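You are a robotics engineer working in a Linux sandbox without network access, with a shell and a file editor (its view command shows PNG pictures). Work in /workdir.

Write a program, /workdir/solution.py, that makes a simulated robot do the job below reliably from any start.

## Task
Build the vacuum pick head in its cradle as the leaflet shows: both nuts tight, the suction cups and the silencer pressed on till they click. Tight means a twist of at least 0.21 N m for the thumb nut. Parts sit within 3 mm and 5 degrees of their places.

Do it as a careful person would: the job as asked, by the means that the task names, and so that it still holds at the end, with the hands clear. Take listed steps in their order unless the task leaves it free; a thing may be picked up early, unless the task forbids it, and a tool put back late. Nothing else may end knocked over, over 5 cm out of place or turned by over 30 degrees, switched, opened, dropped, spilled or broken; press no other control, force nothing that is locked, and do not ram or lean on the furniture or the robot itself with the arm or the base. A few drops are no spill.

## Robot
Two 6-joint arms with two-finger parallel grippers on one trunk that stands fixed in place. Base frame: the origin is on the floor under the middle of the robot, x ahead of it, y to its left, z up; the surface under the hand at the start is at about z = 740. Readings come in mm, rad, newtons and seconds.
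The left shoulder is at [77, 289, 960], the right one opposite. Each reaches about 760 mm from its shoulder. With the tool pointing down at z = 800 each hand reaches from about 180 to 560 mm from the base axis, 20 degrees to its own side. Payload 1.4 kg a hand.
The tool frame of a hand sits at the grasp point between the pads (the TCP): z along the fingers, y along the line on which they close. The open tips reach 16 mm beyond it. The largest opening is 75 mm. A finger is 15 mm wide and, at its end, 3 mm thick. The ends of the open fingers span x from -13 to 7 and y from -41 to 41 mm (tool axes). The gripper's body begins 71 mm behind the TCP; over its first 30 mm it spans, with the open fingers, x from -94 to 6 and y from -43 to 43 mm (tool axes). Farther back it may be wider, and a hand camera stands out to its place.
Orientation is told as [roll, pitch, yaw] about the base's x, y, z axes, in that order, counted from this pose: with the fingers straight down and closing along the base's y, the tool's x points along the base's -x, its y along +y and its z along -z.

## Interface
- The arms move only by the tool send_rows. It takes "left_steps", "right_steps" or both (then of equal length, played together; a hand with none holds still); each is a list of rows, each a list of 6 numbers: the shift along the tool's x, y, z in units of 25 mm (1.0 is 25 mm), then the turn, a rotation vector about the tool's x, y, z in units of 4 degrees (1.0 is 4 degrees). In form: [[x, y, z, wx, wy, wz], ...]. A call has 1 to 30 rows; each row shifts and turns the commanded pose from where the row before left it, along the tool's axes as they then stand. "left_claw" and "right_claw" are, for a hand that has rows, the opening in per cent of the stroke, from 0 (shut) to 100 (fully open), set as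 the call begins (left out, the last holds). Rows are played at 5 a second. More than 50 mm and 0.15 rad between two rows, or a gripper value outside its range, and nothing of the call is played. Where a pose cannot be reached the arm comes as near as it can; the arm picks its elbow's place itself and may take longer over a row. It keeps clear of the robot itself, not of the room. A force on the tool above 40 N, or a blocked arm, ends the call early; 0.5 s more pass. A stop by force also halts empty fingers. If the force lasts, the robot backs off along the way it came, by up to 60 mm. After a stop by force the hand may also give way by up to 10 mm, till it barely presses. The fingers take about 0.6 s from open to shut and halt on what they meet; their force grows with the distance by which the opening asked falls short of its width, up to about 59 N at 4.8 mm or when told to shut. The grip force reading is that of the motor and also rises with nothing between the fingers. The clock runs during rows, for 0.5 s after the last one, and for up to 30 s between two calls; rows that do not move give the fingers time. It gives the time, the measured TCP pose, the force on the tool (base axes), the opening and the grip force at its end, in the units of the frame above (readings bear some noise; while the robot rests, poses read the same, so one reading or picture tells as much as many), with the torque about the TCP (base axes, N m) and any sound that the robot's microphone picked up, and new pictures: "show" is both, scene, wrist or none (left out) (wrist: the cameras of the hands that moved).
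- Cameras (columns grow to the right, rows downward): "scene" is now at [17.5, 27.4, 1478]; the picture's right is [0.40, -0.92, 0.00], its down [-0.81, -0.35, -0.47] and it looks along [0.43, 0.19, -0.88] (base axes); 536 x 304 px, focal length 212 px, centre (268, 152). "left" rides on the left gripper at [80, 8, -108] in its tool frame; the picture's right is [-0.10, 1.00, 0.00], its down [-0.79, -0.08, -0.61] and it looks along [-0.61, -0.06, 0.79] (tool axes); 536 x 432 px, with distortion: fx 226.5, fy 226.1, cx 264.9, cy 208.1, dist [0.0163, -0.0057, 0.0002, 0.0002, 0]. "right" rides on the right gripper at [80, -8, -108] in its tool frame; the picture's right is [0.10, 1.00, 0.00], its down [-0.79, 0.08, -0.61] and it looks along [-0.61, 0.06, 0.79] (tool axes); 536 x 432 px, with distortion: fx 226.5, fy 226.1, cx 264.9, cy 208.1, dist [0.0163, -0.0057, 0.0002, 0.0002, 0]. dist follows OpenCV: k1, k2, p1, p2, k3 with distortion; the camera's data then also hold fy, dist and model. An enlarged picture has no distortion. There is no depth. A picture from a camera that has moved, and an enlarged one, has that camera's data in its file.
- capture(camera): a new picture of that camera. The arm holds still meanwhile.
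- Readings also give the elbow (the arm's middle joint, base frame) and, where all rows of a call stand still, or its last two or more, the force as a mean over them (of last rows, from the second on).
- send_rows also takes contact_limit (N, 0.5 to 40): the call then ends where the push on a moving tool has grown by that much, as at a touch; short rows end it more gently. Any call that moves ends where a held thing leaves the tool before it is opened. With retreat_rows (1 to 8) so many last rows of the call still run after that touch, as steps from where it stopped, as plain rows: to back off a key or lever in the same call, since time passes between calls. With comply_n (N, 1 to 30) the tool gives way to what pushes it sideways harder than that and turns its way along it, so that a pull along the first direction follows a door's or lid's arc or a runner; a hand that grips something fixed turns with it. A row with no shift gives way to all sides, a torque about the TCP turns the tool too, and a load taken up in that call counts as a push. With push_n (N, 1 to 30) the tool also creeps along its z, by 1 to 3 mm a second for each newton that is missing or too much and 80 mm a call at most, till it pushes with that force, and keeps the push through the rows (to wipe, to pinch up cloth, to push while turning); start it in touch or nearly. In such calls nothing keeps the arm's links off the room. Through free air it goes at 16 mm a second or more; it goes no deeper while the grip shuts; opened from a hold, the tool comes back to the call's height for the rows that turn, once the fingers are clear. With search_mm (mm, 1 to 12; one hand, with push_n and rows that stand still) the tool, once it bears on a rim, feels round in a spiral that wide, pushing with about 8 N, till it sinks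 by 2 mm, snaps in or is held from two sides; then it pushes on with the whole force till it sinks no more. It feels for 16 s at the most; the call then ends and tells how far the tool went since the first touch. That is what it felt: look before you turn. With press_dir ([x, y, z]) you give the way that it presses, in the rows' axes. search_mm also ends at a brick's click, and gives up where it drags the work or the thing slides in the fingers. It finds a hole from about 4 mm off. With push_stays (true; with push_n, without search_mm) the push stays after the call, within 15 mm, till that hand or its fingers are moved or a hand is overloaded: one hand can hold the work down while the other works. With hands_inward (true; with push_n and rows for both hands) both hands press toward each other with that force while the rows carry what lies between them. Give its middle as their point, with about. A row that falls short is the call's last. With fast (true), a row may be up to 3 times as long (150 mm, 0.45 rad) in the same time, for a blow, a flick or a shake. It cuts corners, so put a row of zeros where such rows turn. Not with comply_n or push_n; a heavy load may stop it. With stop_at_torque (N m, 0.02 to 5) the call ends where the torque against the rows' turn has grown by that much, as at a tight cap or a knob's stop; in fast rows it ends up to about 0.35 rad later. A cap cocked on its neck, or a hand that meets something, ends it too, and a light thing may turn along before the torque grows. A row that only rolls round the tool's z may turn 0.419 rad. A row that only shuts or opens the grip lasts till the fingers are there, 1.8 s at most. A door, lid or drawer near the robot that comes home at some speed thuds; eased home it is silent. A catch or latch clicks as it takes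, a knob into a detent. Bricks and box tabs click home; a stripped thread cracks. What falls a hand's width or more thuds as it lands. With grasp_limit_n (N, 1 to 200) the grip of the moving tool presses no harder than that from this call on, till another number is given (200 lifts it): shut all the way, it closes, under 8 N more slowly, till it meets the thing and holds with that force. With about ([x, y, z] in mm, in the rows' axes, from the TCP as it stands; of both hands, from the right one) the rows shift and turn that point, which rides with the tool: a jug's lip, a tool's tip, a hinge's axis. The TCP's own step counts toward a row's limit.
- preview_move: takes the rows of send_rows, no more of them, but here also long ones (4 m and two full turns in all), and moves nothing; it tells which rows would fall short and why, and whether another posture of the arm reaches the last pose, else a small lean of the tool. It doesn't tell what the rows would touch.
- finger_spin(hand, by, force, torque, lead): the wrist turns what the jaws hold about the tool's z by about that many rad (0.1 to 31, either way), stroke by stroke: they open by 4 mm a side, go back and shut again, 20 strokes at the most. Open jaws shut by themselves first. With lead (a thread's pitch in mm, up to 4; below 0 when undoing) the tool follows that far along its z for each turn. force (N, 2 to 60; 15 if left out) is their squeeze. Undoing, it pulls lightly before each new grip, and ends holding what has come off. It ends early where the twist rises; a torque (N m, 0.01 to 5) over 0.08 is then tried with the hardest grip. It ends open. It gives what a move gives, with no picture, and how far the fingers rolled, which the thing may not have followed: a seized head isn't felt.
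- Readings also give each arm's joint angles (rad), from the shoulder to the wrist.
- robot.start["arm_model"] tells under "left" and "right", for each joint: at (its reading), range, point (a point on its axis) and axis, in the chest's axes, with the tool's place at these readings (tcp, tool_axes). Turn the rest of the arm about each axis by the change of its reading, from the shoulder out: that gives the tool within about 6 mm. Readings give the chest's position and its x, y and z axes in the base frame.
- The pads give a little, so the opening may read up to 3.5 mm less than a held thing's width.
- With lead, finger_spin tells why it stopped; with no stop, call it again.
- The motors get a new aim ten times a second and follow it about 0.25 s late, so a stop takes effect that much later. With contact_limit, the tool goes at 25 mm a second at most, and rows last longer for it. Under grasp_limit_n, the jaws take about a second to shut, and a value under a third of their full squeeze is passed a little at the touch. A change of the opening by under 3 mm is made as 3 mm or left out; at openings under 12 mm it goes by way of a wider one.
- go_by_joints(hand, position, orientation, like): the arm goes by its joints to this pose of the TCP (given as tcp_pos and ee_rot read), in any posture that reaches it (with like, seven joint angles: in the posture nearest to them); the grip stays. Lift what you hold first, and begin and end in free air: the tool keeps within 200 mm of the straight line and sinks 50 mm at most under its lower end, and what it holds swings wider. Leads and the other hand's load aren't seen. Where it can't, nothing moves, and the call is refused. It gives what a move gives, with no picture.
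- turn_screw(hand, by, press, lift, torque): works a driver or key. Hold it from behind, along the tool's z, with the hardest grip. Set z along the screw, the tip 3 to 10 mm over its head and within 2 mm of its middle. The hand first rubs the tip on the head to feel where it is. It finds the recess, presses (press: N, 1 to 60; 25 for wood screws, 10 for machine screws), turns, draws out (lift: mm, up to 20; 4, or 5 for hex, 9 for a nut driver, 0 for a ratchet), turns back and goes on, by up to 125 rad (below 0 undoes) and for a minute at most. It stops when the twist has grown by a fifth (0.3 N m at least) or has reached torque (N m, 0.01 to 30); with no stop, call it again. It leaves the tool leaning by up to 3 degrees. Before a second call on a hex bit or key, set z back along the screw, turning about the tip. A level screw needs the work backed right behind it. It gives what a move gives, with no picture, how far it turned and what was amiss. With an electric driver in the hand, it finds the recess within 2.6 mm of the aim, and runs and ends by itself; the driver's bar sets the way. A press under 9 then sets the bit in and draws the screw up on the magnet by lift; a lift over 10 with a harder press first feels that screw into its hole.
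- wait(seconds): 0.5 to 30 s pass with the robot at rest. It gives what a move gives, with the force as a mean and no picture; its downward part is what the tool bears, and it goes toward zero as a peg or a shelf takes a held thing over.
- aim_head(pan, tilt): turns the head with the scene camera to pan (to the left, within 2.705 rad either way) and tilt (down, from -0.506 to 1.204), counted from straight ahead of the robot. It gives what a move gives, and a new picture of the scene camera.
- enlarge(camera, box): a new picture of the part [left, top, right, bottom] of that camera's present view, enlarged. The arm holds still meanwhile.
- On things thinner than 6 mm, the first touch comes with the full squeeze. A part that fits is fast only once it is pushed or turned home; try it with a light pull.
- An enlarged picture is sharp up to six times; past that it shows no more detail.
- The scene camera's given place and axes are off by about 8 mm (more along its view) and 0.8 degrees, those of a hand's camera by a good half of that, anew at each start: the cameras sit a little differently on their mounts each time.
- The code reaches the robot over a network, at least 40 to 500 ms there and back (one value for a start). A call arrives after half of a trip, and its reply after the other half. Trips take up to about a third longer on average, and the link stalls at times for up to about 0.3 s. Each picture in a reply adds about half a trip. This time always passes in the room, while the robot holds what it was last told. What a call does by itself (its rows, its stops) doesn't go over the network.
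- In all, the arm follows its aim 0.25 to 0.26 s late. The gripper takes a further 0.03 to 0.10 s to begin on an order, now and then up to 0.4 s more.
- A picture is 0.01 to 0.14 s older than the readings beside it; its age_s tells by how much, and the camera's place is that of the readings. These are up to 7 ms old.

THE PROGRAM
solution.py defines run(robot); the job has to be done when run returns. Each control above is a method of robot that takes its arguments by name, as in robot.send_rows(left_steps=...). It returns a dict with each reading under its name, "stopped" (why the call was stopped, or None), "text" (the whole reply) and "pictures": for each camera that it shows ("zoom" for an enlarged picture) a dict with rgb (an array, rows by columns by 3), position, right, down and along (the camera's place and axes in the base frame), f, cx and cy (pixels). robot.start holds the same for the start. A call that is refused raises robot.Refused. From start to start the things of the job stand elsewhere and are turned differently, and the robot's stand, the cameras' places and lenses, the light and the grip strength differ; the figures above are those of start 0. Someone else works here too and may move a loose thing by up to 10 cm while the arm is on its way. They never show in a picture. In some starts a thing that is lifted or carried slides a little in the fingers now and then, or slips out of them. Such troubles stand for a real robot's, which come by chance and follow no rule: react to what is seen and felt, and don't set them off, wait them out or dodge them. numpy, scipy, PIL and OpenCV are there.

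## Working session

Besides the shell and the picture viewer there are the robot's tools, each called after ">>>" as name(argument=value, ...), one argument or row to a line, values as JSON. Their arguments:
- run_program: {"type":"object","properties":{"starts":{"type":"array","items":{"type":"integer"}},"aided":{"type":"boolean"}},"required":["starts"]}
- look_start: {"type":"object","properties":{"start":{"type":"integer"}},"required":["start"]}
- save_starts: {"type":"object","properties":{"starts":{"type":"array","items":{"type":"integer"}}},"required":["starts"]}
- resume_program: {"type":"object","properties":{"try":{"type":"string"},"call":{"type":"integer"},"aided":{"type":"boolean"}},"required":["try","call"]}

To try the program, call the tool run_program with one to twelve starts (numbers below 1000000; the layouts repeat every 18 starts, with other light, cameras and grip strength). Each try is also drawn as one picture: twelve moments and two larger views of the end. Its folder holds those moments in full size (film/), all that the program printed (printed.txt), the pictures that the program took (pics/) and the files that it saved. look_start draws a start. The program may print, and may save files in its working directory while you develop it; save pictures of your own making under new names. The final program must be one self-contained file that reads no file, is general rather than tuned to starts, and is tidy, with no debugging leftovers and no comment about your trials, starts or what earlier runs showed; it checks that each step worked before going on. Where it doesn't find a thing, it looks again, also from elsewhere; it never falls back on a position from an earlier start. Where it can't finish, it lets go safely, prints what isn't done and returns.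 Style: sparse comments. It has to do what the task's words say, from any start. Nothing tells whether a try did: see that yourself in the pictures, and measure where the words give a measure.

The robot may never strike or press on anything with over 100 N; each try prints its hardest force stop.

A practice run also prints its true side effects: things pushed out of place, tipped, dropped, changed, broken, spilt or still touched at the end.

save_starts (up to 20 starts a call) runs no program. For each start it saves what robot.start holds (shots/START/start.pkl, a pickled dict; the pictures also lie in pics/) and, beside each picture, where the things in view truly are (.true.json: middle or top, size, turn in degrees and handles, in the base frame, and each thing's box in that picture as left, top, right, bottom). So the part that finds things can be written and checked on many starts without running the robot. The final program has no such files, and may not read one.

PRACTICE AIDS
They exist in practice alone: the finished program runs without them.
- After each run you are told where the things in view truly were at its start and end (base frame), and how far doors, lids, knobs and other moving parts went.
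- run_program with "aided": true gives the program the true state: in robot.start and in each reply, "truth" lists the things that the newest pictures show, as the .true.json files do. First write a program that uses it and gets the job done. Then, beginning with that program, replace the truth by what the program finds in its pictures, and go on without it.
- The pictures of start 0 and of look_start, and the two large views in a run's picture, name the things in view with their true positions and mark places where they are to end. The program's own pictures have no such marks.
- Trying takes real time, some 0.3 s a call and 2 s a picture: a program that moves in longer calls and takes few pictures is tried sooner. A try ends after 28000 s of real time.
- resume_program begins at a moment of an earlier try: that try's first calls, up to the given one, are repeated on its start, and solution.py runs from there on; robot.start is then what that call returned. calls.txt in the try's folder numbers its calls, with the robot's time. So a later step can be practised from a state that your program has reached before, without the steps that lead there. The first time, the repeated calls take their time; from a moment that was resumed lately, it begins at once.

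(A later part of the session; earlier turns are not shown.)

```bash
cd /workdir && cat src/a_geom.py src/b_shapes.py src/c_vision.py
```

```text
"""Builds the vacuum pick head in its cradle. Lengths are in mm, angles in rad."""
from itertools import islice

import cv2
import numpy as np
from scipy.linalg import block_diag
from scipy.spatial import ConvexHull
from scipy.spatial.transform import Rotation

EX, EY, UP = np.eye(3)
DOWNWARD = np.diag([-1.0, 1.0, -1.0])
DEG = np.pi / 180


# ---------------------------------------------------------------- geometry

def norm(v):
    return np.linalg.norm(v, axis=-1)


def unit(v):
    return v / (norm(v)[..., None] + 1e-12)


def turn(w):
    return Rotation.from_rotvec(w).as_matrix()


def about(axis, angle):
    return turn(np.multiply.outer(angle, axis))


def turn_of(R):
    return Rotation.from_matrix(R).as_rotvec()


def swing(a, b):
    """The shortest rotation that takes direction a to direction b."""
    w = np.cross(a, b)
    return turn(unit(w) * np.arctan2(norm(w), np.dot(a, b)))


def angle_between(a, b):
    return np.arctan2(norm(np.cross(a, b)), np.sum(a * b, -1))


def heading(v):
    return np.arctan2(v[..., 1], v[..., 0])


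def flat(v):
    return v * [1, 1, 0]


def lattice(*axes):
    return np.stack(np.meshgrid(*axes, indexing="ij"), -1).reshape(-1, len(axes))


class Kinematics:
    """Closed-form kinematics of one arm, for arrays of poses; the right arm mirrors the left."""
    BASE = np.array([60.0, 300.0, 960.0])
    WRIST = np.array([-44.0, 0.0, -166.3])
    REST = np.array([[1.0, 0, 0], [0, 0, -1], [0, 1, 0]])
    SHOULDER, UPPER, FORE, KINK, LINK = 20.0, 264.0, 252.24, -0.2402, 74.0
    JOINTS = [0, 1, 3, 4, 5, 6]

    def __init__(self, side, ranges):
        self.mirror = np.array([1.0, 1.0 if side == "left" else -1.0, 1.0])
        self.base = self.BASE * self.mirror
        self.low, self.high = np.array(ranges)[self.JOINTS].T

    def joints(self, p, R):
        p, R = p * self.mirror, R * np.outer(self.mirror, self.mirror)
        w = p + R @ self.WRIST - self.BASE
        q1 = -heading(w)
        A = about(UP, q1) @ R @ self.REST.T
        pitch = np.arctan2(A[..., 2, 1], -A[..., 0, 1]) + np.pi / 2
        r = norm(flat(w)) - self.SHOULDER - self.LINK * np.sin(pitch)
        z = w[..., 2] - self.LINK * np.cos(pitch)
        c = (r * r + z * z - self.UPPER ** 2 - self.FORE ** 2) / (2 * self.UPPER * self.FORE)
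        bend = np.arccos(np.clip(c, -1, 1))
        q2 = np.arctan2(r, z) - np.arctan2(self.FORE * np.sin(bend), self.UPPER + self.FORE * np.cos(bend))
        q3 = bend - self.KINK
        return np.stack([q1, q2, q3, pitch - q2 - q3, np.arccos(np.clip(A[..., 1, 1], -1, 1)),
                         np.arctan2(-A[..., 1, 0], A[..., 1, 2])], -1)

    def pose(self, q):
        q1, q2, q3, q4, q5, q6 = np.moveaxis(q, -1, 0)
        links = ((self.UPPER, q2), (self.FORE, q2 + q3 + self.KINK), (self.LINK, q2 + q3 + q4))
        r = self.SHOULDER + sum(length * np.sin(a) for length, a in links)
        z = sum(length * np.cos(a) for length, a in links)
        R = about(UP, -q1) @ about(EY, q2 + q3 + q4) @ about(EX, -q5) @ about(EY, q6) @ self.REST
        p = self.BASE + np.stack([r * np.cos(q1), -r * np.sin(q1), z], -1) - R @ self.WRIST
        return p * self.mirror, R * np.outer(self.mirror, self.mirror)

    def margin(self, q):
        """How far a posture is from the joint limits and from the stretched elbow."""
        return np.minimum(np.minimum(q - self.low, self.high - q).min(-1), (q[..., 2] + self.KINK - 0.2) / 2)


# ---------------------------------------------------------------- shapes

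TABLE, MAT = 740.0, 746.0
PORTS, STUDS = (-76.0, -38.0, 38.0, 76.0), (-118.0, 118.0)
RACK_HOLES = [(-86, 7.5), (-43, 7.5), (0, 7.5), (43, 7.5), (86, 9.7)]


def box(lo, hi):
    return lattice(*zip(lo, hi)).astype(float)


def box_lines(v):
    return [(v[i], v[i + k]) for i in range(8) for k in (1, 2, 4) if not i & k]


def chain(points):
    return list(zip(points, points[1:]))


def loop(points, z):
    return chain([(x, y, z) for x, y in points + points[:1]])


def along(a, b, step):
    a, b = np.array(a, float), np.array(b, float)
    n = max(1, round(norm(b - a) / step))
    return a + (np.arange(n)[:, None] + 0.5) / n * (b - a), np.tile((b - a) / n, (n, 1))


def around(x, r, z, step):
    n = max(12, round(2 * np.pi * r / step))
    a = np.arange(n) * 2 * np.pi / n
    out = np.c_[np.cos(a), np.sin(a), 0 * a]
    return r * out + [x, 0, z], np.cross(UP, out) * 2 * np.pi * r / n


class Shape:
    """Convex solids and turned profiles (x, [(r, z), ...]), with the lines and rings that show on them."""

    def __init__(self, solids=(), lines=(), lathes=(), rings=(), step=2.07, fine=0.83):
        self.solids = [np.array(v, float) for v in solids]
        self.planes = [np.unique(ConvexHull(v).equations.round(6), axis=0) for v in self.solids]
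        self.lathes = [(x, np.array(p, float)) for x, p in lathes]
        marks = [along(a, b, step) for a, b in lines] + [around(*ring, fine) for ring in rings]
        self.marks = [np.vstack([np.zeros((0, 3))] + [m[k] for m in marks]) for k in (0, 1)]
        self.cones = np.array([(x, *a, *b) for x, p in self.lathes for a, b in chain(p) if b[1] > a[1]]).reshape(-1, 5)
        flanks = [np.hstack(along(c[:3], c[[0, 3, 4]], fine * 0.7)) for c in self.cones]
        self.flanks = np.vstack([np.zeros((0, 6))] + flanks)
        self.corners = np.vstack(self.solids + [around(x, r, z, 4)[0] for x, p in self.lathes for r, z in p])
        self.lo, self.hi = self.corners.min(0), self.corners.max(0)

    def edges(self, eye):
        """Points of the outline as seen from the eye, and the piece of outline that each stands for."""
        x, r, z, _, dr, dz = self.flanks.T
        c = (r + dr * (eye[2] - z) / dz) / (np.hypot(eye[0] - x, eye[1]) + 1e-9)
        P, T = [self.marks[0]], [self.marks[1]]
        for side in (1, -1):
            a = np.arctan2(eye[1], eye[0] - x) + side * np.arccos(np.clip(c, -1, 1))
            P.append(np.c_[x + r * np.cos(a), r * np.sin(a), z])
            T.append(np.c_[dr * np.cos(a), dr * np.sin(a), dz] * (np.abs(c) < 0.97)[:, None])
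        return np.vstack(P), np.vstack(T)

    def hides(self, P, eye):
        far = norm(eye - P)
        D = (eye - P) / far[:, None] + 1e-9
        a, b = (self.lo - P) / D, (self.hi - P) / D
        i = np.flatnonzero(np.minimum(np.maximum(a, b).min(1), far) > np.maximum(np.minimum(a, b).max(1), 0.3))
        hidden = np.zeros(len(P), bool)
        P, D = P[i], D[i]
        for planes in self.planes:
            rate = D @ planes[:, :3].T
            t = -(P @ planes[:, :3].T + planes[:, 3] + 0.1) / rate
            hidden[i] |= np.where(rate > 0, t, 1e9).min(1) > np.where(rate < 0, t, 0.6).max(1)
        if len(self.cones):
            x, r0, z0, r1, z1 = self.cones.T
            (px, py, pz), (dx, dy, dz) = P.T[:, :, None], D.T[:, :, None]
            a, b, k = (z0 - pz) / dz, (z1 - pz) / dz, (r1 - r0) / (z1 - z0)
            t0, t1 = np.maximum(np.minimum(a, b), 0.3), np.maximum(a, b)
            r, dr, px = r0 - 0.05 + k * (pz - z0), k * dz, px - x
            A, B, C = dx * dx + dy * dy - dr * dr, px * dx + py * dy - r * dr, px * px + py * py - r * r
            for t in (t0, t1, np.clip(-B / A, t0, t1)):
                hidden[i] |= ((t1 > t0) & (A * t * t + 2 * B * t + C < 0)).any(1)
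        return hidden

    def distance(self, P):
        d = [(P @ planes[:, :3].T + planes[:, 3]).max(-1) for planes in self.planes]
        for x, r0, z0, r1, z1 in self.cones:
            side = np.hypot(P[..., 0] - x, P[..., 1]) - max(r0, r1)
            d.append(np.maximum(side, np.maximum(z0 - P[..., 2], P[..., 2] - z1)))
        return np.min(d, 0)


def turned(profile, rings, bores=()):
    return Shape(lathes=[(0, profile)], rings=[(0, *profile[i]) for i in rings] + [(0, *b) for b in bores])


def slab(length, width, height, holes=(), step=2.07):
    v = box((-length / 2, -width / 2, 0), (length / 2, width / 2, height))
    return Shape([v], box_lines(v), rings=[(x, r, height) for x, r in holes], step=step)


def bored(centre, port, stud):
    return [(0, centre)] + [(x, port) for x in PORTS] + [(x, stud) for x in STUDS]


def cradle_shape(length=149.7, width=44.7, base=9.7, inner=100.3, outer=145.6, half=25.5, pocket=16.0, end=136.0,
                 floor=30.0, top=35.7):
    solids = [box((-length, -width, 0), (length, width, base))]
    lines = box_lines(solids[0])
    for s in (1, -1):
        a, b, e = s * inner, s * outer, s * end
        solids += [box((a, -half, 1), (b, half, floor)), box((e, -half, 1), (b, half, top)),
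                   box((a, -half, 1), (b, -pocket, top)), box((a, pocket, 1), (b, half, top))]
        block = [(a, -half), (b, -half), (b, half), (a, half)]
        hollow = [(a, pocket), (e, pocket), (e, -pocket), (a, -pocket)]
        lines += loop(block + hollow, top) + loop(block, 10.2) + loop(hollow, floor)
        lines += [((x, y, base), (x, y, top)) for x, y in block]
    return Shape(solids, lines)


def bar_shape(length=134.7, half=14.7, under=14.3, top=21.7, boss=24.7, foot=5.7, stud=3.9, crown=2.7, chamfer=1.5):
    v = box((-length, -half, under), (length, half, top))
    studs = [(x, [(stud, top), (stud, 72 - chamfer), (crown, 72)]) for x in STUDS]
    rings = [(0, boss, 0.3), (0, boss, foot)] + [(x, *ring) for x in STUDS for ring in ((stud, 22), (crown, 72))]
    return Shape([v], box_lines(v), studs + [(0, [(boss, 0), (boss, foot)])], rings)


def leaflet_shape(half=212.0, back=150.0, height=260.0):
    face = [(-half, 0, 0), (half, 0, 0), (half, back, height), (-half, back, height)]
    return Shape([face + [(-half, 190, 0), (half, 190, 0)]], chain(face + face[:1]), step=6.1)


def basket_shape(x=161.0, y=127.0, height=57.5):
    lines = []
    for z in (0, height):
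        for s in (1, -1):
            lines += [((20 - x, s * y, z), (x - 20, s * y, z)), ((s * x, 20 - y, z), (s * x, y - 20, z))]
    return Shape([box((-x, -y, 0), (x, y, height))], lines, step=6.1)


def finger_shape():
    """The finger on the +y side, shut."""
    end = [(x, y, 16) for x in (6.0, -5.2) for y in (0, 2.9)]
    knee = [(x, y, -10) for x in (7.4, -26.5) for y in (0, 6.8)]
    root = [(x, y, -35) for x in (7.4, -55) for y in (0, 24)]
    slide = [(x, y, z) for x in (7.4, -94) for y in (0, 33) for z in (-47, -72)]
    lines = [(end[1], knee[1]), (end[2], knee[2]), (end[0], knee[0]), (end[0], end[2]), (end[0], (6.0, 2.1, 16))]
    return Shape([end + knee, knee + root, root + slide], lines, step=0.43)


SHAPES = {
    "mat": slab(812, 329, MAT - TABLE, step=6.1),
    "rack": slab(212.5, 34.4, 6.5, RACK_HOLES),
    "leaflet": leaflet_shape(),
    "basket": basket_shape(),
    "cradle": cradle_shape(),
    "bar": bar_shape(),
    "manifold": slab(270, 44, 24, bored(9.25, 7.25, 4.5)),
    "plate": slab(270, 44, 8, bored(6.5, 5.6, 4.5)),
    "filter": turned([(5.8, 0), (7, 1.2), (7, 8.8), (5.8, 10)], (0, 1, 2, 3)),
    "stem": turned([(5.8, 0), (7, 1.2), (7, 10.5), (5, 10.5), (5, 39), (4.2, 40), (2.9, 40), (2.9, 46.6), (1.75, 49)],
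                   (0, 1, 2, 5, 8)),
    "cartridge": turned([(7.8, 0), (9, 1.2), (9, 21.5), (6, 21.5), (6, 37), (5.2, 38), (2.9, 38), (2.9, 44.6), (1.75, 47)],
                        (0, 1, 2, 5, 8)),
    "nut": turned([(9, 0), (9, 5.5), (14.8, 5.5), (14.8, 16)], (0, 1, 2, 3), [(4.2, 0), (4.2, 16)]),
    "silencer": turned([(8, 0), (8, 12), (7.3, 14), (8, 16), (8, 18), (7.3, 20), (8, 22), (8, 25), (7.3, 26)], (0, 8),
                       [(3.1, 0)]),
    "cup": turned([(7.5, 0), (7.5, 11), (9.9, 12.8), (6.8, 15.6), (9.9, 17.9), (6.8, 20.3), (10.1, 24)], (0, 2, 4, 6),
                  [(3.1, 0)]),
    "finger": finger_shape(),
    "palm": Shape([box((-96, -52, -105), (8, 52, -50)), box((-105, -60, -200), (17, 60, -105))]),
    "camera": Shape([[(x, y, z) for x, z in ((72, -110), (96, -93), (116, -118), (92, -135)) for y in (-26, 26)],
                     box((0, -16, -122), (80, 16, -106))]),
    "limb": turned([(42, -35), (42, 295)], ()),
    "wrist": turned([(48, -40), (48, 120)], ()),
    "stand": Shape([box((-200, -525, 790), (165, 500, 857))] + [box((10, y - 50, 857), (110, y + 50, 950)) for y in (-300, 300)]),
}
LONG = ("cradle", "bar", "manifold", "plate")
SMALL = {"filter": 4, "stem": 4, "cartridge": 1, "nut": 2, "silencer": 1, "cup": 4}


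class Thing:
    def __init__(self, kind, p, R=np.eye(3)):
        self.kind, self.shape, self.p, self.R = kind, SHAPES[kind], np.array(p, float), R
        self.match = 0.0
        self.seen = 0.0

    def world(self, P):
        return np.asarray(P) @ self.R.T + self.p

    def local(self, P):
        return (P - self.p) @ self.R

    def move(self, shift, rotation, centre):
        self.p, self.R = centre + rotation @ (self.p - centre) + shift, rotation @ self.R

    def copy(self):
        return Thing(self.kind, self.p, self.R)

    @property
    def axis(self):
        return self.R[:, 2]

    @property
    def upright(self):
        return self.R[2, 2] > 0.97

    @property
    def corners(self):
        return self.world(self.shape.corners)

    @property
    def height(self):
        return self.shape.hi[2]

    @property
    def middle(self):
        return self.p + self.axis * self.height / 2


# ---------------------------------------------------------------- fitting shapes to pictures

class View:
    def __init__(self, picture):
        self.rgb = np.ascontiguousarray(picture["rgb"], np.uint8)
        self.size = np.array(self.rgb.shape[1::-1])
        self.f = np.array([picture["f"], picture.get("fy", picture["f"])])
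        self.centre = np.array([picture["cx"], picture["cy"]]) - 0.5
        self.k1, self.k2 = picture["dist"][:2] if picture.get("dist") is not None else (0.0, 0.0)
        self.p = np.array(picture["position"], float)
        self.R = Rotation.from_matrix(np.array([picture[k] for k in ("right", "down", "along")]).T).as_matrix()
        self.blurred, self.screens = {}, []

    move = Thing.move

    def project(self, P):
        X = (P - self.p) @ self.R
        x = X[..., :2] / np.maximum(X[..., 2:], 1.0)
        if self.k1:
            r2 = np.minimum((x * x).sum(-1, keepdims=True), 3.0)
            x = x * (1 + r2 * (self.k1 + r2 * self.k2))
        return self.centre + self.f * x

    def ray(self, uv):
        x = x0 = (np.asarray(uv, float) - self.centre) / self.f
        for _ in range(3):
            r2 = np.minimum((x * x).sum(-1, keepdims=True), 3.0)
            x = x0 / (1 + r2 * (self.k1 + r2 * self.k2))
        return x @ self.R[:, :2].T + self.R[:, 2]

    def pixels(self):
        return np.stack(np.meshgrid(*map(np.arange, self.size)), -1)

    def at_height(self, uv, z):
        d = self.ray(uv)
        return self.p + d * (z - self.p[2]) / np.minimum(d[..., 2:], -1e-3)

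    def scale(self, P):
        """Pixels per mm at P."""
        return self.f[0] / np.maximum((P - self.p) @ self.R[:, 2], 1.0)

    def shows(self, P, border=3):
        uv = self.project(P)
        return ((uv > border) & (uv < self.size - 1 - border)).all(-1) & ((P - self.p) @ self.R[:, 2] > 25)

    def sample(self, uv, blur=0.7):
        blur = 0.7 * 1.5 ** round(np.log(max(blur, 0.7) / 0.7) / np.log(1.5))
        if blur not in self.blurred:
            self.blurred[blur] = cv2.GaussianBlur(self.rgb.astype(np.float32), (0, 0), blur)
        n = uv.size // 2
        at = np.zeros((n // 1024 + 1, 1024, 2), np.float32)
        at.reshape(-1, 2)[:n] = uv.reshape(-1, 2)
        values = cv2.remap(self.blurred[blur], at, None, cv2.INTER_LINEAR, borderMode=cv2.BORDER_REPLICATE)
        return values.reshape(-1, 3)[:n].reshape(uv.shape[:-1] + (3,))

    def edginess(self, uv, normal, blur):
        """0..1: how much the picture looks like an edge with this normal."""
        n = normal * max(blur, 0.8)
        across, lengthwise = (norm(self.sample(uv + d, blur) - self.sample(uv - d, blur)) for d in (n, n[..., ::-1] * [-1, 1]))
        return np.maximum(across - lengthwise, 0) / (across + lengthwise + 8)


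def unhidden(view, P, blockers):
    i = np.flatnonzero(view.shows(P))
    for b in list(blockers) + view.screens:
        if len(i):
            i = i[~b.shape.hides(b.local(P[i]), b.local(view.p))]
    return i


def outline(view, things, blockers, spacing=3.0):
    """Visible outline points, their tangents and their owners, a few pixels apart."""
    parts = []
    for k, t in enumerate(things):
        P, T = t.shape.edges(t.local(view.p))
        P, T = t.world(P), T @ t.R.T
        length = np.cumsum(norm(view.project(P + T / 2) - view.project(P - T / 2)) * view.shows(P))
        keep = np.diff(length // spacing, prepend=0) > 0
        parts.append((P[keep], T[keep], np.full(keep.sum(), k)))
    P, T, owner = (np.concatenate(a) for a in zip(*parts))
    i = unhidden(view, P, list(things) + [b for b in blockers if b not in things])
    return P[i], unit(T[i]), owner[i]


def normals(view, P, T):
    uv = view.project(P)
    return uv, unit(view.project(P + 0.1 * T) - uv)[..., ::-1] * [-1, 1]


def nearest_edges(view, uv, n, reach):
    """Offset along each normal to the likeliest edge, and that edge's strength."""
    step = max(0.5, reach / 8)
    s = np.arange(-round(reach / step) - 2, round(reach / step) + 3) * step
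    at = uv[:, None] + s[:, None] * n[:, None]
    t = n[:, None, ::-1] * [-1, 1]
    v = sum(view.sample(at + k * t, step) for k in (-1.2, 0, 1.2)) / 3
    g = norm(v[:, 2:] - v[:, :-2])
    a, b, c, s = g[:, :-2], g[:, 1:-1], g[:, 2:], s[2:-2]
    score = ((b >= a) & (b > c)) * b / (b + 10) * np.exp(-(s / reach) ** 2)
    at = np.arange(len(uv)), score.argmax(1)
    a, b, c = a[at], b[at], c[at]
    return s[at[1]] + step * np.clip(0.5 * (a - c) / np.minimum(a - 2 * b + c, -1e-6), -1, 1), b * (score[at] > 0)


def rate(view, P, T, moves, centre, blur, most=240):
    """How well an outline fits after each move (shift, turn about the centre); poor moves drop out early."""
    order = np.random.default_rng(0).permutation(len(P))[:most]
    score, alive = np.zeros(len(moves)), np.arange(len(moves))
    for n in (24, 80, most) if len(moves) > 500 else (most,):
        i = order[:n]
        score[:] = 0
        for part in np.array_split(alive, len(alive) * n // 200000 + 1):
            Q = turn(moves[part, 3:]).transpose(0, 2, 1)
            X = (P[i] - centre) @ Q + centre + moves[part, None, :3]
            score[part] = (view.edginess(*normals(view, X, T[i] @ Q), blur) * view.shows(X)).sum(1) / max(len(i), 1)
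        alive = np.argsort(-score)[:max(200, len(alive) // 6)]
    return score


class Freedom:
    """Things (or views) that may move as one, and the spread of that move: three shifts, three turns."""

    def __init__(self, members, centre, spread, axes=np.eye(3)):
        self.members, self.centre = members, np.array(centre, float)
        self.basis = np.kron(np.eye(2), axes) * np.array(spread, float)
        self.used = np.zeros(6)

    def apply(self, x):
        self.used += x
        m = self.basis @ x
        for member in self.members:
            member.move(m[:3], turn(m[3:]), self.centre)
        self.centre = self.centre + m[:3]


def refine(views, things, blockers, freedoms, reach=2.0, rounds=6):
    """Pulls outlines onto the edges within reach (mm); leaves each thing's share of matched outline in .match."""
    for fraction in np.geomspace(1, min(1.0, 0.5 / reach), rounds):
        rows, errors, weights, widths, owners, hits = [], [], [], [], [], []
        for view in views:
            P, T, owner = outline(view, things, blockers)
            if not len(P):
                continue
            uv, n = normals(view, P, T)
            scale = np.median(view.scale(P))
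            L = np.clip(reach * fraction * scale, 2.0, 30.0)
            s, strength = nearest_edges(view, uv, n, L)
            g = np.stack([((view.project(P + 0.01 * e) - uv) * n).sum(1) * 100 for e in np.eye(3)], 1)
            J = []
            for f in freedoms:
                sign = np.array([t in f.members for t in things], float)[owner] - (view in f.members)
                J.append(sign[:, None] * np.c_[g, np.cross(P - f.centre, g)] @ f.basis)
            sigma = np.hypot(0.6, 0.25 * scale)
            rows.append(np.hstack(J) / sigma)
            errors.append(s / sigma)
            weights.append(strength / (strength + 4) * (strength > 1.5))
            widths.append(np.full(len(s), 0.5 * L / sigma))
            owners.append(owner)
            hits.append(strength > 2)
        if not rows:
            for t in things:
                t.match = t.seen = 0.0
            return 0.0
        J, e, w0, width, owner, hit = (np.concatenate(a) for a in (rows, errors, weights, widths, owners, hits))
        used = np.concatenate([f.used for f in freedoms])
        x = np.zeros(len(used))
        for k in (2, 1.4, 1, 0.8, 0.7, 0.7):
            w = w0 / (1 + ((e - J @ x) / (k * width)) ** 2) ** 2
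            x = np.linalg.solve(J.T @ (J * w[:, None]) + np.eye(len(x)), J.T @ (w * e) - used)
        for f, part in zip(freedoms, x.reshape(-1, 6)):
            f.apply(part)
    doubt = np.linalg.inv(J.T @ (J * w[:, None]) / 6 + np.eye(len(x)))
    for k, f in enumerate(freedoms):
        f.doubt = f.basis @ doubt[6 * k:6 * k + 6, 6 * k:6 * k + 6] @ f.basis.T
    hit &= np.abs(e - J @ x) < 1.2
    for k, t in enumerate(things):
        t.seen = (owner == k).sum()
        t.match = hit[owner == k].sum() / max(t.seen, 8)
    return hit.mean()


def snap(view, things, blockers, freedom, ranges, step):
    """Tries a grid of moves (ranges: shifts in mm and turns along the freedom's axes) and takes the best."""
    P, T, _ = outline(view, things, blockers)
    if len(P) < 10:
        return 0.0
    lever = np.percentile(norm(P - freedom.centre), 80)
    steps = [step] * 3 + [1.5 * step / lever] * 3
    grid = lattice(*[np.arange(-round(r / s), round(r / s) + 1) * s for r, s in zip(ranges, steps)])
    axes = unit(freedom.basis.T)
    moves = grid @ axes
    score = rate(view, P, T, moves, freedom.centre, 0.55 * step * np.median(view.scale(P)))
    best = (score * (1 - 0.05 * ((grid / np.maximum(ranges, 1e-9)) ** 2).sum(1))).argmax()
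    shift, Q = moves[best, :3], turn(moves[best, 3:])
    for member in freedom.members:
        if view in freedom.members:
            member.move(-shift, Q.T, freedom.centre + shift)
        else:
            member.move(shift, Q, freedom.centre)
    if view not in freedom.members:
        freedom.centre = freedom.centre + shift
    return score[best]
```

```bash
cd /workdir && cat src/f_bench.py src/g_find.py; cat harness.py exp.py mk.sh lg.sh
```

```text
# ---------------------------------------------------------------- the bench: map, looking and moving

class Bench:
    def __init__(self, robot):
        self.robot = robot
        self.arms = self.left, self.right = Arm(robot, "left"), Arm(robot, "right")
        self.things = [Thing("stand", [0, 0, 0])]
        self.built = []
        self.head = self.last = self.origin = None
        self.chance = np.random.default_rng(0)

    def all(self, *kinds):
        return [t for t in self.things if t.kind in kinds]

    def blockers(self):
        things = [t for t in self.things if t.kind != "mat"]
        return things + [part for a in self.arms for part in hand_parts(*a.pose(), a.gap)]

    def distance(self, P, ignore=(), limit=30.0):
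        """Distance of points from everything on the bench, up to a limit."""
        d = np.minimum(P[:, 2] - TABLE, limit)
        for t in self.things:
            if t in ignore:
                continue
            corners = t.corners
            i = np.flatnonzero(P[:, 2] < corners[:, 2].max() + limit)
            i = i[((P[i] > corners.min(0) - limit) & (P[i] < corners.max(0) + limit)).all(1)]
            if len(i):
                d[i] = np.minimum(d[i], t.shape.distance(t.local(P[i])))
            if t.kind == "basket":
                d = np.minimum(d, P[:, 1] - corners[:, 1].min() - 10)   # the wall runs along its far side
        return d

    def clearance(self, points, p, R, ignore=(), limit=30.0):
        """For each pose, the least distance of these points of the tool frame."""
        parts = np.array_split(np.arange(len(p)), len(p) // 100 + 1)
        return np.concatenate([self.distance((points @ R[i].transpose(0, 2, 1) + p[i, None]).reshape(-1, 3), ignore, limit)
                               .reshape(len(i), len(points)).min(1) for i in parts])

    def raised(self, arm, q, height, draw):
        """A posture with the hand lifted toward this height as far as the joints allow, drawn in if it is far out."""
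        p, R = arm.kin.pose(q)
        inward = unit(flat(arm.kin.base - p)) * (norm(flat(p - arm.kin.base)) > 400) + EX * (p[0] < 290)
        share, draws = lattice([1, 0.7, 0.4], [draw, draw + 0.4, draw + 1]).T[:, :, None]
        options = arm.kin.joints(p + max(height - p[2], 0) * share * (UP + draws * inward), R)
        return next(iter(options[arm.kin.margin(options) > 0.03]), q)

    def route(self, arm, goal, gap):
        """Postures that lead to the goal well clear of everything."""
        points = hand_skin(max(gap or 0, arm.gap))
        if arm.held is not None:
            points = np.vstack([points, skin(arm.held.shape, (10,)) @ arm.grip[1].T + arm.grip[0]])
        p, R = arm.pose(np.array([arm.q, goal]))
        room = self.clearance(points, p, R, [arm.held])
        best = -12, None
        for height, draw in [(0, 0)] + [(h, d) for h in (820, 850, 880, 915, 950) for d in (0, 0.6)]:
            a, b = (self.raised(arm, q, height, draw) for q in (arm.q, goal))
            vias = [a, self.raised(arm, (a + b) / 2, height, 0), b, goal]
            at, turned_ = arm.pose(np.vstack([np.linspace(a, b, 3 + int(norm(b - a) / 0.05)) for a, b in chain([arm.q] + vias)]))
            need = np.minimum(22, (room - 1 + 0.3 * norm(at[:, None] - p)).min(1))
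            spare = (self.clearance(points, at, turned_, [arm.held]) - need).min()
            if spare > best[0]:
                best = spare, vias
            if spare >= 0:
                break
        if best[1] is None:
            raise Failed(f"no clear way for the {arm.side} arm")
        return best[1]

    def travel(self, arm, goal, gap=None, speed=1.0):
        if arm.kin.margin(goal) < 0:
            raise Failed(f"out of the {arm.side} arm's reach")
        arm.glide(arm.paced(self.route(arm, goal, gap), speed), gap)

    def together(self, goals):
        ways = [arm.paced([goal]) for arm, goal in zip(self.arms, goals)]
        n = max(map(len, ways))
        ways = [way + way[-1:] * (n - len(way)) for way in ways]
        for k in range(0, n, 30):
            reply = self.robot.send_rows(**{a.side + "_steps": a.rows(way[k:k + 30]) for a, way in zip(self.arms, ways)})
            for arm in self.arms:
                arm.take(reply)
            if reply["stopped"]:
                raise Failed(reply["stopped"])

    def calibrate(self, arm):
        """Finds the camera's place on the hand from the open fingertips."""
        p, R = arm.pose()
        fingers = hand_parts(p, R, arm.gap)[:2]
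        view = arm.close_up([f.world([0, 0, 6]) for f in fingers], 20)
        mount = Freedom([view], p, [6, 6, 6, 0.006, 0.006, 0.009], view.R)
        snap(view, fingers, [], mount, [16, 16, 20, 0, 0, 0], 1.3)
        if refine([view], fingers, [], [mount], 1.5, 5) < 0.6:
            raise Failed(f"the {arm.side} fingers were not seen")
        arm.mount = (view.p - p) @ R, R.T @ view.R

    def locate(self, arm):
        """Finds where the hand truly is by fitting the map to its camera's picture."""
        view = arm.picture()
        palm = Thing("palm", *arm.pose())
        step = (view.p[2] - MAT) / 75
        best = 0.0, palm, None
        for wide in range(0 if arm.samples else 2, 3 if arm.samples else 9):
            p, R = palm.p + (wide > 2) * flat(self.chance.normal(0, 14, 3)), palm.R
            arm.anchored(view, p, R)
            hand = hand_parts(p, R, arm.gap) + ([arm.held.copy()] if arm.held is not None else [])
            blockers = hand + self.all("stand", "basket")
            marks = [t.copy() for t in self.things if t not in blockers and t is not arm.held
                     and (t.kind not in SMALL or view.shows(t.p, -40))]
            compact = [t for t in marks if t.kind != "leaflet"]
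            shift, twist = [(4, 0.025), (8, 0.05), (15, 0.1)][min(wide, 2)]
            free = Freedom([view] + hand, p, [shift] * 3 + [twist] * 3)
            if wide > 1:
                snap(view, compact, blockers, free, [0, 0, 0, 0.17, 0.17, 0.14], step * 1.3)
            if wide:
                snap(view, compact, blockers, free, [14, 14, 8, 0, 0, 0.04], step * 0.8)
            refine([view], compact, blockers, [free], step * 2.2, 5)
            slack = [Freedom([t], t.p, [4, 4, 2, 0.02, 0.01, 0.02] if t.kind == "leaflet" else [1, 1, 0.4, 0.002, 0.002, 0.004])
                     for t in marks if not any(t.p @ t.p == b.p @ b.p for b in self.built)]
            refine([view], marks, blockers, [free] + slack, step * 1.4, 4)
            seen = np.minimum([t.seen for t in marks], 80)
            score = seen @ [t.match for t in marks] / (seen.sum() + 10)
            if score > best[0]:
                best = score, hand[2], free.doubt
            if score > 0.8:
                break
        if best[0] > 0.68:
            arm.learn(*best[1:])
        view.score = best[0]
        return arm.anchored(view, *arm.pose())

    def from_above(self, P, margin):
        """An enlarged picture of these points by the scene camera."""
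        view = View(self.robot.enlarge(camera="scene", box=framing(self.head, P, margin))["pictures"]["zoom"])
        view.p, view.R, view.screens = self.head.p, self.head.R, self.left.limbs() + self.right.limbs()
        return view

    def parked(self, arm):
        return np.array([-0.25 if arm is self.left else 0.05, -0.1, 1.5, 0.5, np.pi / 2, 0])

    def park(self, arm):
        if norm(arm.q - self.parked(arm)) > 0.2:
            self.travel(arm, self.parked(arm))

    def use(self, arm):
        """Gets the other arm out of the way, and this one its bearings."""
        self.park(self.right if arm is self.left else self.left)
        anchor = self.all("cradle", "rack")[-(arm is self.right)].p
        for back in (0, 60, -60):
            if not arm.samples:
                p = np.array([np.clip(anchor[0] - 100, 300, 380) - back / 2, anchor[1] + 50 + back, 930])
                self.travel(arm, arm.kin.joints(p, about(EY, -0.1) @ DOWNWARD))
                self.locate(arm)
        if not arm.samples:
            raise Failed(f"the {arm.side} hand did not find its bearings")



# ---------------------------------------------------------------- taking stock

HEAD_POSES = (0.0, 1.1), (0.15, 1.02), (-0.1, 1.17), (0.05, 1.1)


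class Stock(Bench):
    AREA = (np.array([130.0, -430.0]), np.array([790.0, 720.0]))

    def spare(self, kind):
        return [t for t in self.all(kind) if t not in self.built]

    def missing(self, kind):
        return SMALL.get(kind, 1) - len(self.all(kind))

    def scenery(self):
        return self.blockers() + self.all("mat")

    def overview(self):
        """The whole bench from above."""
        tiles = [self.from_above(P + lattice([-95, 95], [-185, 185], [0]), 4) for P in lattice([285, 480, 675], [-225, 145, 515], [MAT])]
        return stitch(self.head, tiles, (170, -560), (900, 760))

    def gather(self, view, area, kinds, trust=True):
        """Puts the missing parts that show clearly on the map, and returns the doubtful ones."""
        doubtful = []
        for group in ([k for k in kinds if k in HUES], [k for k in kinds if k not in HUES]):
            found = [f for k in group if self.missing(k) for f in find_small(view, k, self.scenery(), area, self.missing(k))]
            for score, thing in distinct(view, found):
                if trust and thing.upright and score > 0.38 and self.missing(thing.kind):
                    self.things.append(thing)
                elif score > 0.12:
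                    doubtful.append(thing)
        return doubtful

    def examine(self, arm, guesses, done):
        """Takes a close look at the guesses in view, and returns the others."""
        rest = []
        for guess in guesses:
            view = arm.anchored(arm.lens, *arm.pose())
            sight = unit(view.p - guess.middle)
            P = guess.middle + 25 * sight + lattice([-12, 0, 12], [-12, 0, 12], [0])
            known = [t for t in done if t.kind == guess.kind] + self.all(*SMALL)
            if len(unhidden(view, P, self.blockers())) < 8 or view.scale(guess.p) < 0.6:
                rest.append(guess)
            elif self.missing(guess.kind) and all(norm(np.cross(t.middle - guess.middle, sight)) > 11 for t in known):
                done.append(guess)
                score, thing = identify(arm.close_up(guess.middle, 42), guess, self.scenery())
                self.things += [thing] * bool(score > 0.22)
        return rest

    def lookouts(self, P):
        """Postures (arm, joints) from which a hand's camera overlooks the bench, and which of the points each one shows."""
        x, y, yaw, pitch = lattice(range(250, 560, 60), range(-330, 600, 75), np.arange(-2, 3) * 0.8, [0, 0.25, 0.5]).T
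        p, postures, shown = np.c_[x, y, 0 * x + 905], [], []
        for arm in self.arms:
            R = about(UP, heading(p - arm.kin.base) + yaw) @ about(EY, -pitch) @ DOWNWARD
            q = arm.kin.joints(p, R)
            i = np.flatnonzero((arm.kin.margin(q) > 0.22) & (np.abs(q[:, 0] - 0.25) < 0.8))
            for k in i[self.clearance(BODY_SKIN, p[i], R[i]) > 25]:
                view = arm.anchored(arm.lens, p[k], R[k])
                clear = np.isin(np.arange(len(P)), unhidden(view, P, self.all("stand", "basket", "cradle", "manifold")))
                postures.append((arm, q[k]))
                shown.append(clear & view.shows(P, 25) & (view.project(P)[:, 1] < 170) & (norm(P - view.p) < 340))
        return postures, np.array(shown)

    def scan(self, arm, q, wanted, guesses):
        self.use(arm)
        self.travel(arm, arm.solve(*arm.kin.pose(q)), STROKE)
        self.locate(arm)
        done = []
        guesses = self.examine(arm, guesses, done)
        for left in (148, 0, 296):
            if wanted():
                view = arm.view(self.robot.enlarge(camera=arm.side, box=[left, 0, left + 240, 194])["pictures"]["zoom"])
                P = view.at_height(lattice(*zip((0, 0), view.size)), MAT)[:, :2].clip(*self.AREA)
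                self.examine(arm, self.gather(view, (P.min(0), P.max(0)), wanted(), False)[:4], done)
        return guesses

    def seek(self, wanted, guesses, near=None, looks=14):
        """Scans the likeliest parts of the bench with the hands' cameras, as long as any kind of part is wanted."""
        if not wanted():
            return
        P = lattice(*[np.arange(a, b, 20) for a, b in zip(*self.AREA)], [MAT + 15])
        odds = np.where(ground(P, self.things, 55) > TABLE, 1, 0.15) * np.where(P[:, 1] < self.built[0].p[1], 1, 0.4)
        odds[unhidden(self.head, P - 12 * EX, self.all("stand"))] /= 4
        for weight, p in [(15 * 0.7 ** k, t.middle) for k, t in enumerate(guesses)] + [(10, near)] * (near is not None):
            odds += weight * np.exp(-(norm(flat(P - p)) / 30) ** 2)
        postures, shown = self.lookouts(P)
        fresh = self.chance.uniform(0.85, 1, len(postures)) / [1 + 0.2 * q[5] ** 2 + (q[0] - 0.2) ** 2 for _, q in postures]
        for _ in range(looks):
            k = (shown @ odds * fresh).argmax()
            try:
                guesses = self.scan(*postures[k], wanted, guesses)
                odds[shown[k]] = np.minimum(odds[shown[k]] * 0.1, 0.6)
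            except Failed as trouble:
                print(trouble)
            fresh *= [0.3 if norm(q - postures[k][1]) < 0.6 and arm is postures[k][0] else 1 for arm, q in postures]
            if not wanted():
                break

    def search(self, kind, near=None):
        """Finds a part anew: from above first, then with the hands' cameras."""
        view, count = self.review(), self.missing(kind)
        if kind in SMALL:
            self.seek(lambda: [kind] * (self.missing(kind) == count), self.gather(view, self.AREA, [kind], False), near)
        for pan, tilt in HEAD_POSES[1:] if kind in LONG else ():
            thing = find_long(view, straight_edges(view), kind, self.things)
            if thing is not None:
                self.things.append(thing)
                break
            view = self.turn_head(pan, tilt)
        if not self.spare(kind):
            raise Failed(f"no {kind} was found")

    def turn_head(self, pan, tilt):
        """Looks from elsewhere, and ties the new view to the map."""
        self.head = View(self.robot.aim_head(pan=pan, tilt=tilt)["pictures"]["scene"])
        view, marks = self.overview(), self.all("mat", "rack", *LONG)
        if marks:
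            free = Freedom([view, self.head], marks[0].p, [20, 20, 20, 0.02, 0.02, 0.02])
            snap(view, marks, self.all("stand"), free, [36, 36, 0, 0, 0, 0.03], 4)
            refine([view], marks, self.all("stand"), [free], 8, 8)
        return view

    def review(self):
        """A new overview; if the cradle has been moved, the map follows it with what is built."""
        for arm in self.arms:
            self.park(arm)
        view, cradle = self.overview(), self.built[0]
        if fit_of(view, cradle, self.built) < 0.3:
            found = find_long(view, straight_edges(view), "cradle", [t for t in self.things if t not in self.built])
            if found is not None:
                way = found.R[:, 0] * np.sign(found.R[:, 0] @ cradle.R[:, 0])
                move = (view.at_height(view.project(found.p), cradle.p[2]) - cradle.p,
                        about(UP, heading(way) - heading(cradle.R[:, 0])), cradle.p)
                for thing in self.built:
                    thing.move(*move)
        return view

    def survey(self):
        self.together([self.parked(arm) for arm in self.arms])
        for arm in self.arms:
            self.calibrate(arm)
        for pan, tilt in HEAD_POSES:
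            view = self.turn_head(pan, tilt)
            self.things = find_fixtures(view, self.head)
            if not any(map(self.missing, LONG + ("mat", "leaflet"))):
                break
        if self.missing("cradle"):
            raise Failed("the cradle was not found")
        self.built = self.all("cradle")
        self.seek(lambda: list(filter(self.missing, SMALL)), self.gather(view, self.AREA, SMALL), looks=6)


import pickle,time,traceback,sys,io,base64,zlib
np.set_printoptions(suppress=True,linewidth=200,precision=2)
class Logged:
    def __init__(s,r):s.r=r;s.start=r.start;s.Refused=r.Refused;s.log=[None]
    def __getattr__(s,name):
        def call(**k):
            try:r=getattr(s.r,name)(**k)
            except s.Refused as e:s.log.append((name,k,str(e)));raise
            d=dict(r);d['pictures']={c:{a:b for a,b in p.items() if a!='rgb'} for c,p in (r.get('pictures') or {}).items()}
            s.log.append((name,k,d));return r
        return call
class Pk(pickle.Pickler):
    def persistent_id(s,o):
        if isinstance(o,Logged):return 'robot'
        if type(o).__name__=='function' and '<' in o.__qualname__:return 'Cnp'
        if isinstance(o,np.ndarray) and o.size>100000:return 'Cnp'
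        if isinstance(o,Shape):return 'S'+[k for k,v in SHAPES.items() if v is o][0]
        if isinstance(o,type) and globals().get(o.__name__) is o and o.__name__ not in('Rotation','ConvexHull'):return 'C'+o.__name__
def dumps(o):
    f=io.BytesIO();Pk(f).dump(o);return f.getvalue()
def loads(b,robot):
    u=pickle.Unpickler(io.BytesIO(b));u.persistent_load=lambda k:robot if k=='robot' else SHAPES[k[1:]] if k[0]=='S' else globals()[k[1:]]
    return u.load()
SNAPS=[];DEPTH=[0];ROBOT=[None];T0=time.time()
def short(x):
    if isinstance(x,(float,np.floating)):return f'{x:.2f}'
    if isinstance(x,(tuple,list)):return '('+' '.join(map(short,x[:6]))+')'
    if isinstance(x,Thing):return f'{x.kind}{x.p.round(1).tolist()}'.replace(' ','')+(f'/{np.degrees(np.arccos(min(1,x.axis[2]))):.1f}' if x.axis[2]<.9999 else '')
    if isinstance(x,Arm):return x.side[0].upper()
    if isinstance(x,View):return f'v{getattr(x,"score",0):.2f}'
    if isinstance(x,Grip):return f'g{x.pitch}'
    if isinstance(x,np.ndarray):return str(x.round(1).tolist()).replace(' ','') if x.size<7 else 'R'
    return '' if x is None or isinstance(x,dict) else str(x)[:40]
def trace(cls,name,snap=False,extra=None):
    f=getattr(cls,name)
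    def g(self,*a,**k):
        n=len(ROBOT[0].log);t=time.process_time()
        if snap and not any(isinstance(x,View) for x in a):SNAPS.append((name,n,dumps((self,a,k))))
        DEPTH[0]+=1;r='!'
        try:r=f(self,*a,**k);return r
        except Exception as e:r='!'+str(e);raise
        finally:
            DEPTH[0]-=1;t=time.process_time()-t
            try:x=extra(self,*a) if extra else ''
            except Exception:x='?'
            print(' '*DEPTH[0]+f'{n}-{len(ROBOT[0].log)-1}',name,short(a) if name not in('sight','work','reach','locate','inspect','examine','scan','check','seated','enter','feed','press','bring','fetch') else '','->',r if isinstance(r,str) else short(r),x,f'{t:.0f}s' if t>2 else '',flush=True)
    setattr(cls,name,g)
def text(k=-1):
    return ROBOT[0].log[k][2]['text']
def extra_text():
    return ' | '.join(l for l in text().split('\n') if not l.startswith(('right','left','chest','head','truth','t:','stops so')))[:400]
def harness(robot,f):
    ROBOT[0]=r=Logged(robot)
    try:f(r)
    except Exception:traceback.print_exc(file=sys.stdout)
    pickle.dump((r.log,SNAPS),open('log.pkl','wb'));print('real',round(time.time()-T0),'cpu',round(time.process_time()));print(' '*3000)
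def traces():
    for n in('locate','look','pick','bring','enter','feed','press','lay_bar','tighten','check','seated','put_down','next_move','fetch','attempt','search','scan','stayed','put_back','recover','survey','travel'):trace(Job,n,n!='survey',(lambda s,a,t:f'{t.match:.2f}') if n=='look' else (lambda s,*a:f't={now()}') if n in('attempt','survey') else None)
    trace(Job,'examine',True,lambda s,*a:short(s.things[-3:]))
    trace(Job,'inspect',True,lambda s,a:f'{a.held.match:.2f} grip {short(a.grip[0])} {short(a.grip[1][:2,2]*57.3)}')
    trace(Job,'sight',True,lambda s,a,g,*_:f'off {short(g.local(a.held.p))} tilt {short(a.held.axis@g.R[:,:2]*57.3)} grip {short(a.grip[0])} {short(a.grip[1][:2,2]*57.3)}')
    trace(Job,'work',False,lambda s,a,g,*_:f'off {short(g.local(a.held.p))} F {short(a.force)} '+extra_text())
    trace(Arm,'reach',False,lambda s,p,R,*a:short(s.pose()[0]-p))
    trace(Arm,'fingers',False,lambda s,*a:s.gap)
def now():return [l[2]['t'] for l in ROBOT[0].log[1:] if isinstance(l[2],dict) and 't' in l[2]][-1]
class Abort(Exception):pass
class Dev(Job):
    fails=0
    def spare(s,k):
        P=Job.spare(s,k);return [t for t in P if not t.upright] or ([s.last] if s.last in P else P)
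    def recover(s,g):
        s.fails+=1
        if s.fails>5 or now()>1200:raise Abort()
        return Job.recover(s,g)
def job(robot):
    b=Dev(robot);c=[t['centre'][:2] for t in robot.start['truth'] if t['name']=='build cradle'][0]
    b.survey();cr=b.built[0];print([short(t) for t in b.things if t.kind in SMALL and not t.upright],{k:b.missing(k) for k in SMALL if b.missing(k)})
    for kind,places,z,rim,_ in STEPS:
        x=places[int(c[0])%len(places)] if kind!='nut' else min(places,key=lambda x:abs(norm(cr.world([x,0,0])-b.left.kin.base)-430))
        b.attempt(kind,[x,0,z],rim-z)
    if list(c) in([401,290],[370,250]):
        a=b.left;nut=[t for t in b.built if t.kind=='nut'][0];g=nut.copy();p,R=b.sweep(a,nut,g);b.use(a);b.travel(a,a.solve(p[0]+25*UP,R[0]),46);b.locate(a)
        if c[0]==401:globals()['TIGHT']=1.5;b.torque(a,p,R)
        else:a.reach(p[0],R[0])
        a.fingers(0,40)
        for f in(5,10,15,20):a.play([a.q+a.strain(a.q,g*cr.R[:,1])[0] for g in(f-4,f-2,f)],fast=True);print(f,short(a.reading[0]),short(a.force))
        a.relax();a.fingers(44)
def run(robot):
    traces();harness(robot,job)
cat /workdir/src/*.py /workdir/harness.py /workdir/${1:-exp.py} > /workdir/solution.py; python -m py_compile /workdir/solution.py
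grep -Ev "^ *$| travel |inspect \(. v| fingers | transfer |^\['stand${3:+|$3}" runs/${1%_*}_start${1#*_}/printed.txt | sed 's/ -> / >/; s/ R / /g' | cut -c1-${W:-190} | sed -n "${2:-1,\$}p"
```

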